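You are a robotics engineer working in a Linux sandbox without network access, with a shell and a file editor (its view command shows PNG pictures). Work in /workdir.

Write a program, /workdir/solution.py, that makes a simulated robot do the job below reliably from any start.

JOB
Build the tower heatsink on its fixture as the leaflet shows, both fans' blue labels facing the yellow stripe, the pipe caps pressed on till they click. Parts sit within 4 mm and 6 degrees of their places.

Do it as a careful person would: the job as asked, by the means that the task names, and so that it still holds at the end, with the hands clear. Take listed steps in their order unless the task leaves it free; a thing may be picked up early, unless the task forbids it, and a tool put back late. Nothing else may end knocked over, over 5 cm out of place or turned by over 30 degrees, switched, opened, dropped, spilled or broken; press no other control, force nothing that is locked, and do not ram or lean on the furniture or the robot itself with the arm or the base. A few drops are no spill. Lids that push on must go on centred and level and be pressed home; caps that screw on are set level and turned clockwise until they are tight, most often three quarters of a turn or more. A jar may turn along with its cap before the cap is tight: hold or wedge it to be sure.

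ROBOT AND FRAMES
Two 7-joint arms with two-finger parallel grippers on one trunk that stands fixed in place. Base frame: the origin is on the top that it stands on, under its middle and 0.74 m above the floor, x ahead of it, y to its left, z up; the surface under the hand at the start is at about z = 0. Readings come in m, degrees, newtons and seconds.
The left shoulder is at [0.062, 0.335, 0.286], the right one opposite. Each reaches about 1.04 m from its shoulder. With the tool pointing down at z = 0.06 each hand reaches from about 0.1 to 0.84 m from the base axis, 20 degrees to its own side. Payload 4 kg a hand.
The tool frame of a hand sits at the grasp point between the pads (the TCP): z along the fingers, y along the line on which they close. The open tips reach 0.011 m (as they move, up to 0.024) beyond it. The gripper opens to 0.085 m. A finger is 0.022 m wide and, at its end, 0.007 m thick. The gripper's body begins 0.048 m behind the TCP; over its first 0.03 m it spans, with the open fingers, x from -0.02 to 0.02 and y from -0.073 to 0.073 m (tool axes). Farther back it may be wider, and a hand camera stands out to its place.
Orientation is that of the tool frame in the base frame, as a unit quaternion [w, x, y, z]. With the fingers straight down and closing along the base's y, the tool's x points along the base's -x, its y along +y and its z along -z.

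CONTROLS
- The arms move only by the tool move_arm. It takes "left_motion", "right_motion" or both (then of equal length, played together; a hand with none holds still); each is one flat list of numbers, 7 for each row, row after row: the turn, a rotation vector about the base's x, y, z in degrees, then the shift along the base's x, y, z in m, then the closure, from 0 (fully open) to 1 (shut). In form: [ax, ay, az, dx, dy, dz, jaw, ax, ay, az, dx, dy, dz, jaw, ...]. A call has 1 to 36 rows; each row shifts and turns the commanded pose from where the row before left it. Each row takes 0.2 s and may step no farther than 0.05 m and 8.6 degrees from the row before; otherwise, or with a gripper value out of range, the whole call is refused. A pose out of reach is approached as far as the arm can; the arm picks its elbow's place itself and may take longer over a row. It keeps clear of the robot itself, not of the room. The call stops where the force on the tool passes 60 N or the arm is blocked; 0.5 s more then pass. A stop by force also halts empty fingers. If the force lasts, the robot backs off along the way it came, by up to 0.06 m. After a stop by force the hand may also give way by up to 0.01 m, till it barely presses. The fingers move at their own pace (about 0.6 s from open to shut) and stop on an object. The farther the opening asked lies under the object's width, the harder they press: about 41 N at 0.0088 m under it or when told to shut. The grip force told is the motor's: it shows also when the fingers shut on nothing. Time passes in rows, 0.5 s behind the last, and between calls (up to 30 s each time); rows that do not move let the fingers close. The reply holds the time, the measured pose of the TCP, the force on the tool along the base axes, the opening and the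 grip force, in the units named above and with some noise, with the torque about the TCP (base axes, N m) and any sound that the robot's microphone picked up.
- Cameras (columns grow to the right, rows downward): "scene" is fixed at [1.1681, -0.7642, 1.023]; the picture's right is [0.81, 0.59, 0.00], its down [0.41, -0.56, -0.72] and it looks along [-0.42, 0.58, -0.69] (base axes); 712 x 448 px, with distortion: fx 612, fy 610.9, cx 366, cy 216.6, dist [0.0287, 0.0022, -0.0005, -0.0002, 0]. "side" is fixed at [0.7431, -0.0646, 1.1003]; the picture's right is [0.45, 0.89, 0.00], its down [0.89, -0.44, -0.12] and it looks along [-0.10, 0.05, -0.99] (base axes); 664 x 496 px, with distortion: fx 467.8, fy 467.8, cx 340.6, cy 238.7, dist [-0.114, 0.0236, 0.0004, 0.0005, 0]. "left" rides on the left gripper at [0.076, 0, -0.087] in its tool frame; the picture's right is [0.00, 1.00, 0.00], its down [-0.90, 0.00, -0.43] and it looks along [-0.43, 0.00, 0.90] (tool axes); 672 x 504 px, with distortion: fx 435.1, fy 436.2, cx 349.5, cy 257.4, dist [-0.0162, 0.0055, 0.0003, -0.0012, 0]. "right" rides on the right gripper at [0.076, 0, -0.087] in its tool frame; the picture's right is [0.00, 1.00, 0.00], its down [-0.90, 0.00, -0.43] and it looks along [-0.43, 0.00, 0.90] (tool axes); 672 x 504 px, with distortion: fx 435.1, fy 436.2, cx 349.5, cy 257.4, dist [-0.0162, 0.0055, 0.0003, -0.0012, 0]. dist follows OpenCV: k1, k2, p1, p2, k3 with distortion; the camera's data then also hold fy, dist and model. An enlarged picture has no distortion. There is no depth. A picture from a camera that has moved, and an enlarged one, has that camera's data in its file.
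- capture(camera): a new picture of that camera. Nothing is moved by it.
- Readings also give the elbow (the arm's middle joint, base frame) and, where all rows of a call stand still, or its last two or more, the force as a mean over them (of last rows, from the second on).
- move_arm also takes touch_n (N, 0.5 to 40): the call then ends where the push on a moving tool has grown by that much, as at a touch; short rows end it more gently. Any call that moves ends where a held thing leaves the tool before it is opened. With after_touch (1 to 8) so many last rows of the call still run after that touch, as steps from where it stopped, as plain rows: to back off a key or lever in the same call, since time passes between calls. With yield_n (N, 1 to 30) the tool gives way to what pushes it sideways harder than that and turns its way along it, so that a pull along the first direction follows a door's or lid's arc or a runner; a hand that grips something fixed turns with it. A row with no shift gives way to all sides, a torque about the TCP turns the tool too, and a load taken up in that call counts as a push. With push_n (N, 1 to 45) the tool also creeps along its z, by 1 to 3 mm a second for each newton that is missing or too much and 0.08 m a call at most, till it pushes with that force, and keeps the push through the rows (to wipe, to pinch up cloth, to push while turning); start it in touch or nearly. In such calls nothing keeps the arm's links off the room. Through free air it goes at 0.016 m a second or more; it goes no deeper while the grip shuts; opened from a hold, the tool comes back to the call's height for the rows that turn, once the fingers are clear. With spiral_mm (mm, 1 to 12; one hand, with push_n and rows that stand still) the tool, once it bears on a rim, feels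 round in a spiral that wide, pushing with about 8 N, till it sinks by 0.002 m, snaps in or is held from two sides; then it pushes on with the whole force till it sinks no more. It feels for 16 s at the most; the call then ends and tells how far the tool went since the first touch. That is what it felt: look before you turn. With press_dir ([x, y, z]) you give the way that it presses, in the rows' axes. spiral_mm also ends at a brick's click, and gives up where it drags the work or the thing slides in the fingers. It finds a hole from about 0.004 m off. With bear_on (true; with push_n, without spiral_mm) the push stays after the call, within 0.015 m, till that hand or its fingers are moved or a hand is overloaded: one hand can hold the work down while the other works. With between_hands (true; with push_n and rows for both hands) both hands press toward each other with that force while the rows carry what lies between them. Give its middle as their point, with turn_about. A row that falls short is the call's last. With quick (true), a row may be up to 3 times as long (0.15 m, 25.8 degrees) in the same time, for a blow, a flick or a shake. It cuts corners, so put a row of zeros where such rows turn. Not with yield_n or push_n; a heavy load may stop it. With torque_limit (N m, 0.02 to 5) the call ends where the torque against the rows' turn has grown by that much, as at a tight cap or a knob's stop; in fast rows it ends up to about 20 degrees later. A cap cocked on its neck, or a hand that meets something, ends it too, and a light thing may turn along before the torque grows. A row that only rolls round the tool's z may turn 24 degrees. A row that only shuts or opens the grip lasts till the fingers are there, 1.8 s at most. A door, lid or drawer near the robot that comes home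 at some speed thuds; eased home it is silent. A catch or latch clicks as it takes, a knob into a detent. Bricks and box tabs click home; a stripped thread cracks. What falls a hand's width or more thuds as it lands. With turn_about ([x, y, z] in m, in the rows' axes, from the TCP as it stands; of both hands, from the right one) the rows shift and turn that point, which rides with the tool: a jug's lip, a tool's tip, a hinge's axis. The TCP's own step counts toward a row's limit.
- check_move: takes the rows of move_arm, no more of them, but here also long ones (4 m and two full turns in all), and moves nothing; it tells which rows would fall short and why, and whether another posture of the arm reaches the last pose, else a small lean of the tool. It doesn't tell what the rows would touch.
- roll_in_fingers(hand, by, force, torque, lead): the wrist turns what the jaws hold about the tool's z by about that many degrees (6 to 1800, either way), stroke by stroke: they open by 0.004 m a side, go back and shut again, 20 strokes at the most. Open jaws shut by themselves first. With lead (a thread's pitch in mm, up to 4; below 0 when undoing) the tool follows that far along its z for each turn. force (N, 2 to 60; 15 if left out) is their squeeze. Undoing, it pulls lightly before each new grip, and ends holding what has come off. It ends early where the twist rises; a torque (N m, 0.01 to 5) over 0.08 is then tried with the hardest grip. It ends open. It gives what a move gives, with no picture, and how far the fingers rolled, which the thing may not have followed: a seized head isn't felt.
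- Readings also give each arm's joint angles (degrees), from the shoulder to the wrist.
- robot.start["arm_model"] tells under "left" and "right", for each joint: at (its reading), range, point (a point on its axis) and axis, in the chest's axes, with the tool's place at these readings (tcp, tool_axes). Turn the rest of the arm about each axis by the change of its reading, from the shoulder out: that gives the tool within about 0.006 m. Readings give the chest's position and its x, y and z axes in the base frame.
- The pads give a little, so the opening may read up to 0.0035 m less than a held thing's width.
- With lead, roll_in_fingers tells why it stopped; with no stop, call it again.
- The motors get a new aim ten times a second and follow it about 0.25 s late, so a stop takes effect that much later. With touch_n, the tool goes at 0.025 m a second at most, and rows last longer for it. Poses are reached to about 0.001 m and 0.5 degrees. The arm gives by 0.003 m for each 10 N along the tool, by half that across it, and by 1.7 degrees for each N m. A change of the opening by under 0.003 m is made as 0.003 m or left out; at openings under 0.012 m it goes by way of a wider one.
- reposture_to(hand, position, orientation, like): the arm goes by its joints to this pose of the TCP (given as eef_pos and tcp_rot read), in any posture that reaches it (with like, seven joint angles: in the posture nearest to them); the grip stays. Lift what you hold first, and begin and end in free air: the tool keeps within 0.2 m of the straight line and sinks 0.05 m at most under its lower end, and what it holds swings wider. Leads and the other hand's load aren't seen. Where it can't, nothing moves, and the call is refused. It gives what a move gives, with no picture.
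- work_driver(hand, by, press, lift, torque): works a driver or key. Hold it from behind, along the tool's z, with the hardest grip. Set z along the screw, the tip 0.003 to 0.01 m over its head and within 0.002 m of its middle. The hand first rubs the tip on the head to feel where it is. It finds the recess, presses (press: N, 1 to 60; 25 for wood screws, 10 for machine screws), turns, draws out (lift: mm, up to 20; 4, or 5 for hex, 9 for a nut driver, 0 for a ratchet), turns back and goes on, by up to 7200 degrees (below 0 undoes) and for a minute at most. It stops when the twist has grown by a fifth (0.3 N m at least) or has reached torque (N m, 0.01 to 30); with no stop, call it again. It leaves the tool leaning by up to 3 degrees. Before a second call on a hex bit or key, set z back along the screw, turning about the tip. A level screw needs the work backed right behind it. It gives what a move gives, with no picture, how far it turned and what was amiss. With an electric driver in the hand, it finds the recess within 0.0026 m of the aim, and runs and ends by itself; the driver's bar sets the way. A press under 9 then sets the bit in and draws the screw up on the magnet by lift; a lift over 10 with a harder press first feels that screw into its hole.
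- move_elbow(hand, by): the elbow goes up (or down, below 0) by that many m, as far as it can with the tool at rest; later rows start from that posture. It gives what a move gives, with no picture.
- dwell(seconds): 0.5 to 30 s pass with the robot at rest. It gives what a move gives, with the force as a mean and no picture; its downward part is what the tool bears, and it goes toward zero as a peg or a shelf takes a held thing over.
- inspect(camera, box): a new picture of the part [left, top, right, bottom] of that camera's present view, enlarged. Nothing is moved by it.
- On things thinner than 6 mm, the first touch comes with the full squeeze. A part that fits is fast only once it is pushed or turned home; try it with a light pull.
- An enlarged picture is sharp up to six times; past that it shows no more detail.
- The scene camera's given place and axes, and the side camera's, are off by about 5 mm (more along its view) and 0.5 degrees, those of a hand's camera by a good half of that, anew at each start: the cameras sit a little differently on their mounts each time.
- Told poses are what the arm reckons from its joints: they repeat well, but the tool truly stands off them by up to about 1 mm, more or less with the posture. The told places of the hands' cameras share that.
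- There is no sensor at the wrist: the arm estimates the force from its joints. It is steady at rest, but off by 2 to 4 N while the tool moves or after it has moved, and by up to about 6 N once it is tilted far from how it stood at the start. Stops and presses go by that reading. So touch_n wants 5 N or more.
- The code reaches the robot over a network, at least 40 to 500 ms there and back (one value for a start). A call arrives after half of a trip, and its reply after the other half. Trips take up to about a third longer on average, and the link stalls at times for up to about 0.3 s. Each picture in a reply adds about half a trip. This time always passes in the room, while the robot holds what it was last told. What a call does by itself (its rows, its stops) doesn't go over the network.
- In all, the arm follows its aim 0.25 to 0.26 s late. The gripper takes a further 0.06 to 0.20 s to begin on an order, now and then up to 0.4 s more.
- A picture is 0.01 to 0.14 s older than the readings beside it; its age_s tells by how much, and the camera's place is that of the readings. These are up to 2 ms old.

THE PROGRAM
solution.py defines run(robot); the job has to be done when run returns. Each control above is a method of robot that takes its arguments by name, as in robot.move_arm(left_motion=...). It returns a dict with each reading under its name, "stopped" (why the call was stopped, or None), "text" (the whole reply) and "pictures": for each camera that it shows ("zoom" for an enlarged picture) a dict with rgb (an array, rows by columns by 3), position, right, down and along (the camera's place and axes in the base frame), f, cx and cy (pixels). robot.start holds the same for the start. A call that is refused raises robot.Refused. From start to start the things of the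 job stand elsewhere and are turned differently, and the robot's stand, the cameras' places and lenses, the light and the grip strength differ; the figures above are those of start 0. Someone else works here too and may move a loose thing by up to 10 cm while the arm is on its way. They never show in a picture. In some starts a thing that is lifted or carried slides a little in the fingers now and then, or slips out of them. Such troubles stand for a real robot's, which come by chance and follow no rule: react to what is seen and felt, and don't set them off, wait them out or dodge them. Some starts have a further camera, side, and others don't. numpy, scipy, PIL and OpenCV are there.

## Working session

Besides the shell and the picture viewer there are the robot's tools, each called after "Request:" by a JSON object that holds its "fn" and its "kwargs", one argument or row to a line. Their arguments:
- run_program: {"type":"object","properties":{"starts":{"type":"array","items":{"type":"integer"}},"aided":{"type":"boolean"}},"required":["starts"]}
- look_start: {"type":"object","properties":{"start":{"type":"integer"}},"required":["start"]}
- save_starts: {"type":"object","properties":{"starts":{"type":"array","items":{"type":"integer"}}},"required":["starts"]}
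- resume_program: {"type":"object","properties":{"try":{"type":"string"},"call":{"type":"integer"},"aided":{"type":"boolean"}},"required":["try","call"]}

Start 0 reads:
time: 0.0
left_eef_pos: [0.3633, 0.0974, 0.3459]
left_tcp_rot: [0.0, 0.0, 1.0, 0.0]
left_force: [0.0, 0.0, 0.0]
left_moment: [0.0, 0.0, 0.0]
left_gripper_width: 0.0851
left_finger_force: 0.0
left_joint angles: [24.8, 10.5, -15.4, 88.0, 2.8, 81.9, 139.7]
left_elbow: [0.13, 0.3041, 0.7]
right_eef_pos: [0.4777, -0.2579, 0.3282]
right_tcp_rot: [0.0, -0.001, 1.0, 0.001]
right_force: [0.0, 0.0, 0.0]
right_moment: [0.0, 0.0, 0.0]
right_gripper_width: 0.0851
right_finger_force: 0.0
right_joint angles: [-33.9, 32.5, -74.7, 82.5, 31.2, 88.2, 140.9]
right_elbow: [0.238, -0.4619, 0.644]
chest position: [-0.0, -0.0, 0.2858]
chest axes: [[1.0, 0.0004, 0.0], [-0.0004, 1.0, 0.0], [0.0, 0.0, 1.0]]
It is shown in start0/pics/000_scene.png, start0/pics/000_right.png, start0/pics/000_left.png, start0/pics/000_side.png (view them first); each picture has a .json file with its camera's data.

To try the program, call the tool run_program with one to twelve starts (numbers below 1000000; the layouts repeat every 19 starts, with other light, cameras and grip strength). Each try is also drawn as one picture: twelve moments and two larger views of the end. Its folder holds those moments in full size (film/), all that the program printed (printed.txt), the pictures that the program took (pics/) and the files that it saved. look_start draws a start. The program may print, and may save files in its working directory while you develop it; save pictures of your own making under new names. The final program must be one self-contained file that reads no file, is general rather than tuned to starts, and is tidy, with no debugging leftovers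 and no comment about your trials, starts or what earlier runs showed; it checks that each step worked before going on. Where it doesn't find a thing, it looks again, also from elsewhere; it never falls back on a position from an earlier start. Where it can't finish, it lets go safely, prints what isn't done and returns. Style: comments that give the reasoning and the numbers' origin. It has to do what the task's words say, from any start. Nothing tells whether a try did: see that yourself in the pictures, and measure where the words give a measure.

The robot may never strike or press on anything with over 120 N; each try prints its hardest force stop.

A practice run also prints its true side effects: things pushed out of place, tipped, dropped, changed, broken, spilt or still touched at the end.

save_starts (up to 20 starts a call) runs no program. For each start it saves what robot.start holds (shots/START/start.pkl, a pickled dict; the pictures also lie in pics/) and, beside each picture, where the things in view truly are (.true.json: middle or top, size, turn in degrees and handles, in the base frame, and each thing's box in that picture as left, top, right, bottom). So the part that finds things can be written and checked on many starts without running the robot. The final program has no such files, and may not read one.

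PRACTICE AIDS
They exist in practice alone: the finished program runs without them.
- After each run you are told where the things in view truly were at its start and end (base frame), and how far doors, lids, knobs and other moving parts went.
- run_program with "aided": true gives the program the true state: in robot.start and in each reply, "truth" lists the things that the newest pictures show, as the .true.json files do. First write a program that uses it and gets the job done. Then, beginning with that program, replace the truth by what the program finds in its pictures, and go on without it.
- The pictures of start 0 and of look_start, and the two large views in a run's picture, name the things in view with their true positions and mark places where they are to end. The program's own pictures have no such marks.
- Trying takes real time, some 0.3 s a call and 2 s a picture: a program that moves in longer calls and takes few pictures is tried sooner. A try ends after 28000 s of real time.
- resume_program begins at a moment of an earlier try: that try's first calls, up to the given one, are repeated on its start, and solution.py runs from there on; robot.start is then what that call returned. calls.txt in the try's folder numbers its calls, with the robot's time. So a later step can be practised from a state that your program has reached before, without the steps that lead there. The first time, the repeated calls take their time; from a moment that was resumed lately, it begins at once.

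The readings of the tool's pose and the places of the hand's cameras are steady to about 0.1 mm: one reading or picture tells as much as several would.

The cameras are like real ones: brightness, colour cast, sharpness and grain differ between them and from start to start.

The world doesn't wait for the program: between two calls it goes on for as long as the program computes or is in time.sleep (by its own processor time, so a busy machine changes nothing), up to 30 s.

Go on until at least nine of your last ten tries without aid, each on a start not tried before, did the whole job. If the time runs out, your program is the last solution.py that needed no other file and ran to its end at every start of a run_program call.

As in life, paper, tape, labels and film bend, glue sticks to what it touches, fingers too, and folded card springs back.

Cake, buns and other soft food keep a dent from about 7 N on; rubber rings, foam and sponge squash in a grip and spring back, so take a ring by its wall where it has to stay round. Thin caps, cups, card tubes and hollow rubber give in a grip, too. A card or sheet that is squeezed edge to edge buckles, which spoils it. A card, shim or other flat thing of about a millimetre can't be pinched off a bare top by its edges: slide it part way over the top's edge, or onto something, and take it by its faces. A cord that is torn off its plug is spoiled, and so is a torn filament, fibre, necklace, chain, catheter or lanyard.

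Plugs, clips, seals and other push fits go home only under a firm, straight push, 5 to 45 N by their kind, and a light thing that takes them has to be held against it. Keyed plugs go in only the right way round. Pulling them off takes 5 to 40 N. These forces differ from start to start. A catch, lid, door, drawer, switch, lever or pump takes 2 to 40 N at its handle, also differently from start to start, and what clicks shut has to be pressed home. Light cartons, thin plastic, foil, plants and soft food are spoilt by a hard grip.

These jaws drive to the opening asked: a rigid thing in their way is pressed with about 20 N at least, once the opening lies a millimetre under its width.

```bash
cd /workdir; ls -laR . | head -60; cat start0/pics/*.json; nproc; free -g; python3 -V
```

```text
.:
total 16
drwxr-xr-x  4 agent agent 4096 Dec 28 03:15 .
drwxr-xr-x 22 root  root  4096 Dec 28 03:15 ..
drwxr-xr-x  2 agent agent 4096 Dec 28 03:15 pics
drwxr-xr-x  3 agent agent 4096 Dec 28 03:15 start0

./pics:
total 8
drwxr-xr-x 2 agent agent 4096 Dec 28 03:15 .
drwxr-xr-x 4 agent agent 4096 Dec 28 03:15 ..

./start0:
total 12
drwxr-xr-x 3 agent agent 4096 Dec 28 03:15 .
drwxr-xr-x 4 agent agent 4096 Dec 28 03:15 ..
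drwxr-xr-x 2 agent agent 4096 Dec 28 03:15 pics

./start0/pics:
total 1820
drwxr-xr-x 2 agent agent   4096 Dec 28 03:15 .
drwxr-xr-x 3 agent agent   4096 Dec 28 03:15 ..
-rw-r--r-- 1 agent agent    272 Jan  1  1970 000_left.json
-rw-r--r-- 1 agent agent 423207 Jan  1  1970 000_left.png
-rw-r--r-- 1 agent agent    274 Jan  1  1970 000_right.json
-rw-r--r-- 1 agent agent 357906 Jan  1  1970 000_right.png
-rw-r--r-- 1 agent agent    275 Jan  1  1970 000_scene.json
-rw-r--r-- 1 agent agent 553298 Jan  1  1970 000_scene.png
-rw-r--r-- 1 agent agent    274 Jan  1  1970 000_side.json
-rw-r--r-- 1 agent agent 491531 Jan  1  1970 000_side.png
{"position": [0.289, 0.0972, 0.4336], "right": [-0.001, 1.0, -0.0002], "down": [0.9025, 0.001, 0.4307], "along": [0.4307, 0.0003, -0.9025], "f": 435.1, "cx": 349.5, "cy": 257.4, "fy": 436.2, "dist": [-0.0162, 0.0055, 0.0003, -0.0012, 0], "model": "radial", "age_s": 0.021}{"position": [0.4022, -0.2586, 0.4157], "right": [-0.002, 1.0, 0.0009], "down": [0.9027, 0.0014, 0.4303], "along": [0.4303, 0.0017, -0.9027], "f": 435.1, "cx": 349.5, "cy": 257.4, "fy": 436.2, "dist": [-0.0162, 0.0055, 0.0003, -0.0012, 0], "model": "radial", "age_s": 0.028}{"position": [1.1681, -0.7642, 1.023], "right": [0.8091, 0.5876, 0.0], "down": [0.4081, -0.562, -0.7194], "along": [-0.4227, 0.5821, -0.6946], "f": 612.0, "cx": 366.0, "cy": 216.6, "fy": 610.9, "dist": [0.0287, 0.0022, -0.0005, -0.0002, 0], "model": "radial", "age_s": 0.074}{"position": [0.7431, -0.0646, 1.1003], "right": [0.4469, 0.8946, 0.0], "down": [0.8885, -0.4439, -0.116], "along": [-0.1038, 0.0519, -0.9932], "f": 467.8, "cx": 340.6, "cy": 238.7, "fy": 467.8, "dist": [-0.114, 0.0236, 0.0004, 0.0005, 0], "model": "radial", "age_s": 0.109}2
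               total        used        free      shared  buff/cache   available
Mem:               3           0           3           0           0           3
Swap:              0           0           0
Python 3.13.15
```

View /workdir/start0/pics/000_scene.png

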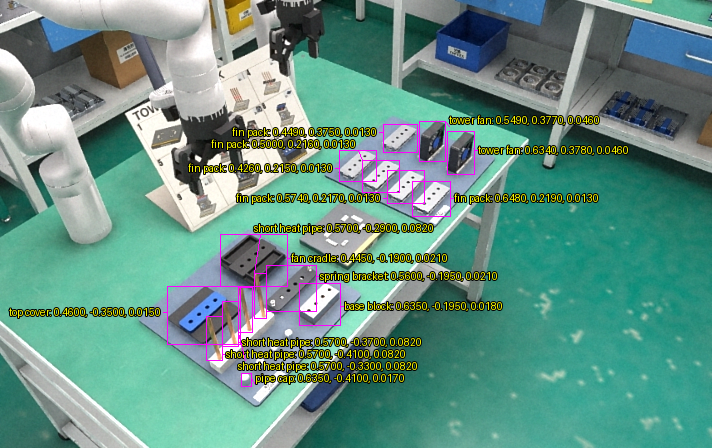

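View /workdir/start0/pics/000_side.png

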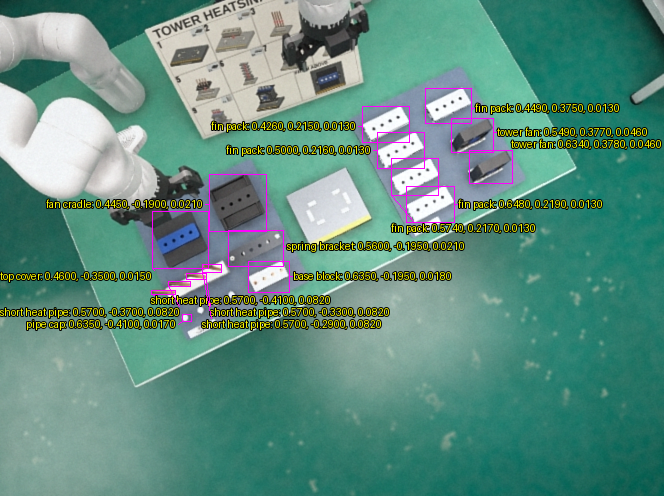

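View /workdir/start0/pics/000_left.png

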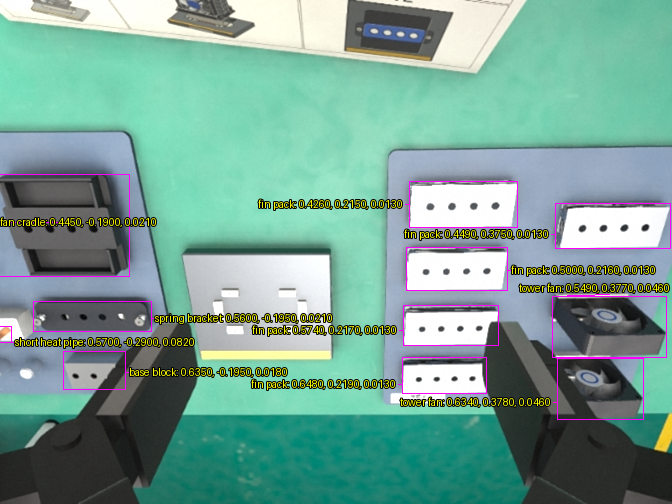

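View /workdir/start0/pics/000_right.png

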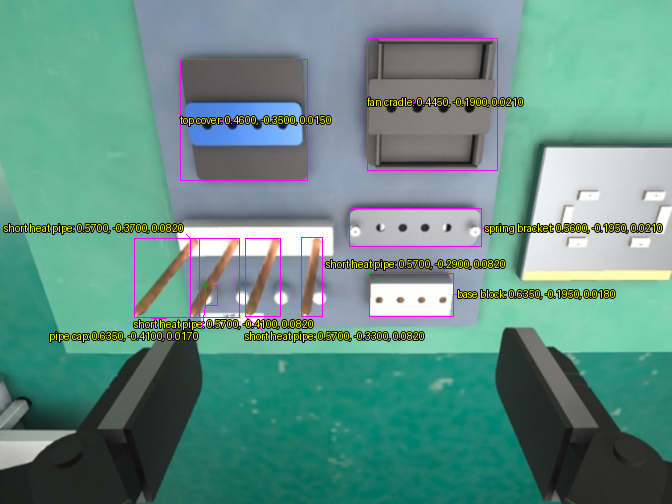

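Request:
{"fn": "save_starts", "kwargs": {
  "starts": [0,1,2,3,4,5,6,7,8,9,10,11,12,13,14,15,16,17,18]
}}

```text
shots/0: start.pkl, pics/000_scene.true.json, pics/000_right.true.json, pics/000_left.true.json, pics/000_side.true.json
shots/1: start.pkl, pics/000_scene.true.json, pics/000_right.true.json, pics/000_left.true.json, pics/000_side.true.json
shots/2: start.pkl, pics/000_scene.true.json, pics/000_right.true.json, pics/000_left.true.json, pics/000_side.true.json
shots/3: start.pkl, pics/000_scene.true.json, pics/000_right.true.json, pics/000_left.true.json, pics/000_side.true.json
shots/4: start.pkl, pics/000_scene.true.json, pics/000_right.true.json, pics/000_left.true.json, pics/000_side.true.json
shots/5: start.pkl, pics/000_scene.true.json, pics/000_right.true.json, pics/000_left.true.json, pics/000_side.true.json
shots/6: start.pkl, pics/000_scene.true.json, pics/000_right.true.json, pics/000_left.true.json, pics/000_side.true.json
shots/7: start.pkl, pics/000_scene.true.json, pics/000_right.true.json, pics/000_left.true.json, pics/000_side.true.json
shots/8: start.pkl, pics/000_scene.true.json, pics/000_right.true.json, pics/000_left.true.json, pics/000_side.true.json
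shots/9: start.pkl, pics/000_scene.true.json, pics/000_right.true.json, pics/000_left.true.json, pics/000_side.true.json
shots/10: start.pkl, pics/000_scene.true.json, pics/000_right.true.json, pics/000_left.true.json, pics/000_side.true.json
shots/11: start.pkl, pics/000_scene.true.json, pics/000_right.true.json, pics/000_left.true.json, pics/000_side.true.json
shots/12: start.pkl, pics/000_scene.true.json, pics/000_right.true.json, pics/000_left.true.json, pics/000_side.true.json
shots/13: start.pkl, pics/000_scene.true.json, pics/000_right.true.json, pics/000_left.true.json, pics/000_side.true.json
shots/14: start.pkl, pics/000_scene.true.json, pics/000_right.true.json, pics/000_left.true.json, pics/000_side.true.json
shots/15: start.pkl, pics/000_scene.true.json, pics/000_right.true.json, pics/000_left.true.json, pics/000_side.true.json
shots/16: start.pkl, pics/000_scene.true.json, pics/000_right.true.json, pics/000_left.true.json, pics/000_side.true.json
shots/17: start.pkl, pics/000_scene.true.json, pics/000_right.true.json, pics/000_left.true.json, pics/000_side.true.json
shots/18: start.pkl, pics/000_scene.true.json, pics/000_right.true.json, pics/000_left.true.json, pics/000_side.true.json
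```

```bash
cd /workdir; ls shots/0 shots/0/pics; cat shots/0/pics/000_right.true.json; echo; cat shots/0/pics/000_left.true.json; echo; python3 -c "
import pickle
d=pickle.load(open('shots/0/start.pkl','rb'))
for k,v in d.items():
    if k=='pictures':
        for c,p in v.items(): print(c,{a:(b if a!='rgb' else b.shape) for a,b in p.items()})
    else: print(k,':',v)
"
```

```text
shots/0:
pics
start.pkl

shots/0/pics:
000_left.json
000_left.png
000_left.true.json
000_right.json
000_right.png
000_right.true.json
000_scene.json
000_scene.png
000_scene.true.json
000_side.json
000_side.png
000_side.true.json
{"time_s": 0.0, "things": [{"name": "base block", "centre": [0.635, -0.195, 0.018], "size": [0.084, 0.038, 0.024], "yaw": 90.0, "tilt": 0, "foot_top_z": [0.006, 0.03], "box": [369, 273, 453, 316]}, {"name": "spring bracket", "centre": [0.56, -0.195, 0.021], "size": [0.128, 0.038, 0.014], "yaw": 90.0, "tilt": 0, "foot_top_z": [0.014, 0.028], "box": [349, 208, 481, 246]}, {"name": "fan cradle", "centre": [0.445, -0.19, 0.021], "size": [0.104, 0.104, 0.03], "yaw": 90.0, "tilt": 0, "foot_top_z": [0.006, 0.036], "box": [367, 38, 497, 170]}, {"name": "tower fan", "centre": [0.634, 0.378, 0.046], "size": [0.08, 0.025, 0.08], "yaw": 91.0, "tilt": 0, "foot_top_z": [0.006, 0.086]}, {"name": "tower fan", "centre": [0.549, 0.377, 0.046], "size": [0.08, 0.025, 0.08], "yaw": 91.0, "tilt": 0, "foot_top_z": [0.006, 0.086]}, {"name": "fin pack", "centre": [0.648, 0.219, 0.013], "size": [0.104, 0.044, 0.014], "yaw": 91.0, "tilt": 0, "foot_top_z": [0.006, 0.02]}, {"name": "fin pack", "centre": [0.574, 0.217, 0.013], "size": [0.104, 0.044, 0.014], "yaw": 91.0, "tilt": 0, "foot_top_z": [0.006, 0.02]}, {"name": "fin pack", "centre": [0.5, 0.216, 0.013], "size": [0.104, 0.044, 0.014], "yaw":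 91.0, "tilt": 0, "foot_top_z": [0.006, 0.02]}, {"name": "fin pack", "centre": [0.426, 0.215, 0.013], "size": [0.104, 0.044, 0.014], "yaw": 91.0, "tilt": 0, "foot_top_z": [0.006, 0.02]}, {"name": "fin pack", "centre": [0.449, 0.375, 0.013], "size": [0.104, 0.044, 0.014], "yaw": 91.0, "tilt": 0, "foot_top_z": [0.006, 0.02]}, {"name": "top cover", "centre": [0.46, -0.35, 0.015], "size": [0.104, 0.104, 0.018], "yaw": 90.0, "tilt": 0, "foot_top_z": [0.006, 0.024], "box": [180, 59, 307, 180]}, {"name": "short heat pipe", "centre": [0.57, -0.41, 0.082], "size": [0.008, 0.008, 0.152], "yaw": 90.0, "tilt": 0, "foot_top_z": [0.006, 0.158], "box": [134, 238, 199, 317]}, {"name": "short heat pipe", "centre": [0.57, -0.37, 0.082], "size": [0.008, 0.008, 0.152], "yaw": 90.0, "tilt": 0, "foot_top_z": [0.006, 0.158], "box": [190, 238, 239, 317]}, {"name": "short heat pipe", "centre": [0.57, -0.33, 0.082], "size": [0.008, 0.008, 0.152], "yaw": 90.0, "tilt": 0, "foot_top_z": [0.006, 0.158], "box": [245, 238, 280, 316]}, {"name": "short heat pipe", "centre": [0.57, -0.29, 0.082], "size": [0.008, 0.008, 0.152], "yaw": 90.0, "tilt": 0, "foot_top_z": [0.006, 0.158], "box": [301, 237, 322, 316]}, {"name": "pipe cap", "centre": [0.635, -0.41, 0.017], "size": [0.016, 0.016, 0.021], "yaw": 90.0, "tilt": 0, "foot_top_z": [0.006, 0.027], "box": [205, 285, 217, 305]}]}
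{"time_s": 0.0, "things": [{"name": "base block", "centre": [0.635, -0.195, 0.018], "size": [0.084, 0.038, 0.024], "yaw": 90.0, "tilt": 0, "foot_top_z": [0.006, 0.03], "box": [63, 351, 125, 389]}, {"name": "spring bracket", "centre": [0.56, -0.195, 0.021], "size": [0.128, 0.038, 0.014], "yaw": 90.0, "tilt": 0, "foot_top_z": [0.014, 0.028], "box": [33, 301, 151, 331]}, {"name": "fan cradle", "centre": [0.445, -0.19, 0.021], "size": [0.104, 0.104, 0.03], "yaw": 90.0, "tilt": 0, "foot_top_z": [0.006, 0.036], "box": [-2, 174, 129, 276]}, {"name": "tower fan", "centre": [0.634, 0.378, 0.046], "size": [0.08, 0.025, 0.08], "yaw": 91.0, "tilt": 0, "foot_top_z": [0.006, 0.086], "box": [557, 358, 643, 419]}, {"name": "tower fan", "centre": [0.549, 0.377, 0.046], "size": [0.08, 0.025, 0.08], "yaw": 91.0, "tilt": 0, "foot_top_z": [0.006, 0.086], "box": [552, 296, 666, 357]}, {"name": "fin pack", "centre": [0.648, 0.219, 0.013], "size": [0.104, 0.044, 0.014], "yaw": 91.0, "tilt": 0, "foot_top_z": [0.006, 0.02], "box": [402, 357, 486, 393]}, {"name": "fin pack", "centre": [0.574, 0.217, 0.013], "size": [0.104, 0.044, 0.014], "yaw": 91.0, "tilt": 0, "foot_top_z": [0.006, 0.02], "box": [403, 305, 498, 345]}, {"name": "fin pack", "centre": [0.5, 0.216, 0.013], "size": [0.104, 0.044, 0.014], "yaw": 91.0, "tilt": 0, "foot_top_z": [0.006, 0.02], "box": [406, 247, 507, 290]}, {"name": "fin pack", "centre": [0.426, 0.215, 0.013], "size": [0.104, 0.044, 0.014], "yaw": 91.0, "tilt": 0, "foot_top_z": [0.006, 0.02], "box": [409, 181, 517, 227]}, {"name": "fin pack", "centre": [0.449, 0.375, 0.013], "size": [0.104, 0.044, 0.014], "yaw": 91.0, "tilt": 0, "foot_top_z": [0.006, 0.02], "box": [555, 203, 670, 248]}, {"name": "top cover", "centre": [0.46, -0.35, 0.015], "size": [0.104, 0.104, 0.018], "yaw":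 90.0, "tilt": 0, "foot_top_z": [0.006, 0.024]}, {"name": "short heat pipe", "centre": [0.57, -0.41, 0.082], "size": [0.008, 0.008, 0.152], "yaw": 90.0, "tilt": 0, "foot_top_z": [0.006, 0.158]}, {"name": "short heat pipe", "centre": [0.57, -0.37, 0.082], "size": [0.008, 0.008, 0.152], "yaw": 90.0, "tilt": 0, "foot_top_z": [0.006, 0.158]}, {"name": "short heat pipe", "centre": [0.57, -0.33, 0.082], "size": [0.008, 0.008, 0.152], "yaw": 90.0, "tilt": 0, "foot_top_z": [0.006, 0.158]}, {"name": "short heat pipe", "centre": [0.57, -0.29, 0.082], "size": [0.008, 0.008, 0.152], "yaw": 90.0, "tilt": 0, "foot_top_z": [0.006, 0.158], "box": [-2, 326, 11, 342]}, {"name": "pipe cap", "centre": [0.635, -0.41, 0.017], "size": [0.016, 0.016, 0.021], "yaw": 90.0, "tilt": 0, "foot_top_z": [0.006, 0.027]}]}
stopped : None
text : time: 0.0
left_eef_pos: [0.3633, 0.0974, 0.3459]
left_tcp_rot: [0.0, 0.0, 1.0, 0.0]
left_force: [0.0, 0.0, 0.0]
left_moment: [0.0, 0.0, 0.0]
left_gripper_width: 0.0851
left_finger_force: 0.0
left_joint angles: [24.8, 10.5, -15.4, 88.0, 2.8, 81.9, 139.7]
left_elbow: [0.13, 0.3041, 0.7]
right_eef_pos: [0.4777, -0.2579, 0.3282]
right_tcp_rot: [0.0, -0.001, 1.0, 0.001]
right_force: [0.0, 0.0, 0.0]
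right_moment: [0.0, 0.0, 0.0]
right_gripper_width: 0.0851
right_finger_force: 0.0
right_joint angles: [-33.9, 32.5, -74.7, 82.5, 31.2, 88.2, 140.9]
right_elbow: [0.238, -0.4619, 0.644]
chest position: [-0.0, -0.0, 0.2858]
chest axes: [[1.0, 0.0004, 0.0], [-0.0004, 1.0, 0.0], [0.0, 0.0, 1.0]]
time : 0.0
left_eef_pos : [0.3633, 0.0974, 0.3459]
left_tcp_rot : [0.0, 0.0, 1.0, 0.0]
left_force : [0.0, 0.0, 0.0]
left_moment : [0.0, 0.0, 0.0]
left_gripper_width : 0.0851
left_finger_force : 0.0
left_joint angles : [24.8, 10.5, -15.4, 88.0, 2.8, 81.9, 139.7]
left_elbow : [0.13, 0.3041, 0.7]
right_eef_pos : [0.4777, -0.2579, 0.3282]
right_tcp_rot : [0.0, -0.001, 1.0, 0.001]
right_force : [0.0, 0.0, 0.0]
right_moment : [0.0, 0.0, 0.0]
right_gripper_width : 0.0851
right_finger_force : 0.0
right_joint angles : [-33.9, 32.5, -74.7, 82.5, 31.2, 88.2, 140.9]
right_elbow : [0.238, -0.4619, 0.644]
chest position : [-0.0, -0.0, 0.2858]
chest axes : [[1.0, 0.0004, 0.0], [-0.0004, 1.0, 0.0], [0.0, 0.0, 1.0]]
scene {'position': array([ 1.1681, -0.7642,  1.023 ]), 'right': array([0.8091, 0.5876, 0.    ]), 'down': array([ 0.4081, -0.562 , -0.7194]), 'along': array([-0.4227,  0.5821, -0.6946]), 'f': 612.0, 'cx': 366.0, 'cy': 216.6, 'fy': 610.9, 'dist': array([ 0.0287,  0.0022, -0.0005, -0.0002,  0.    ]), 'model': 'radial', 'age_s': 0.074, 'rgb': (448, 712, 3)}
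right {'position': array([ 0.4022, -0.2586,  0.4157]), 'right': array([-2.e-03,  1.e+00,  9.e-04]), 'down': array([0.9027, 0.0014, 0.4303]), 'along': array([ 0.4303,  0.0017, -0.9027]), 'f': 435.1, 'cx': 349.5, 'cy': 257.4, 'fy': 436.2, 'dist': array([-0.0162,  0.0055,  0.0003, -0.0012,  0.    ]), 'model': 'radial', 'age_s': 0.028, 'rgb': (504, 672, 3)}
left {'position': array([0.289 , 0.0972, 0.4336]), 'right': array([-1.e-03,  1.e+00, -2.e-04]), 'down': array([0.9025, 0.001 , 0.4307]), 'along': array([ 4.307e-01,  3.000e-04, -9.025e-01]), 'f': 435.1, 'cx': 349.5, 'cy': 257.4, 'fy': 436.2, 'dist': array([-0.0162,  0.0055,  0.0003, -0.0012,  0.    ]), 'model': 'radial', 'age_s': 0.021, 'rgb': (504, 672, 3)}
side {'position': array([ 0.7431, -0.0646,  1.1003]), 'right': array([0.4469, 0.8946, 0.    ]), 'down': array([ 0.8885, -0.4439, -0.116 ]), 'along': array([-0.1038,  0.0519, -0.9932]), 'f': 467.8, 'cx': 340.6, 'cy': 238.7, 'fy': 467.8, 'dist': array([-0.114 ,  0.0236,  0.0004,  0.0005,  0.    ]), 'model': 'radial', 'age_s': 0.109, 'rgb': (496, 664, 3)}
arm_model : {'left': {'at': [24.84, 10.53, -15.35, 88.0, 2.82, 81.89, 139.66], 'range': [[-175.0, 175.0], [-126.0, 126.0], [-175.0, 175.0], [2.0, 145.0], [-175.0, 175.0], [-117.0, 117.0], [-175.0, 175.0]], 'point': [[0.06, 0.33, -0.1283], [0.0623, 0.3349, 0.0], [0.0998, 0.3245, 0.2069], [0.1306, 0.3035, 0.414], [0.2838, 0.165, 0.3848], [0.3636, 0.097, 0.3697], [0.3634, 0.097, 0.2023]], 'axis': [[0.0, 0.0, -1.0], [0.4201, 0.9075, 0.0], [0.1658, -0.0768, 0.9832], [0.6414, 0.7657, -0.0484], [0.7544, -0.6409, -0.1418], [0.6475, 0.7621, 0.0003], [-0.0004, 0.0007, -1.0]], 'slides': [False, False, False, False, False, False, False], 'tcp': [0.3633, 0.0971, 0.0602], 'tool_axes': [[-1.0, 0.0002, 0.0004], [0.0002, 1.0, 0.0007], [-0.0004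, 0.0007, -1.0]]}, 'right': {'at': [-33.93, 32.54, -74.72, 82.49, 31.17, 88.24, 140.88], 'range': [[-175.0, 175.0], [-126.0, 126.0], [-175.0, 175.0], [2.0, 145.0], [-175.0, 175.0], [-117.0, 117.0], [-175.0, 175.0]], 'point': [[0.06, -0.33, -0.1283], [0.057, -0.3345, 0.0], [0.1473, -0.4029, 0.1774], [0.2379, -0.4618, 0.3581], [0.396, -0.3259, 0.355], [0.478, -0.2589, 0.3518], [0.4777, -0.2585, 0.1844]], 'axis': [[0.0, 0.0, 1.0], [0.5581, 0.8297, 0.0], [-0.4463, 0.3002, -0.843], [-0.5277, 0.6726, 0.5188], [-0.7749, -0.6313, 0.0303], [-0.6316, 0.7753, 0.0018], [0.0008, -0.0016, 1.0]], 'slides': [False, False, False, False, False, False, False], 'tcp': [0.4776, -0.2582, 0.0423], 'tool_axes': [[-1.0, -0.0008, 0.0008], [-0.0008, 1.0, 0.0016], [-0.0008, 0.0016, -1.0]]}}
```

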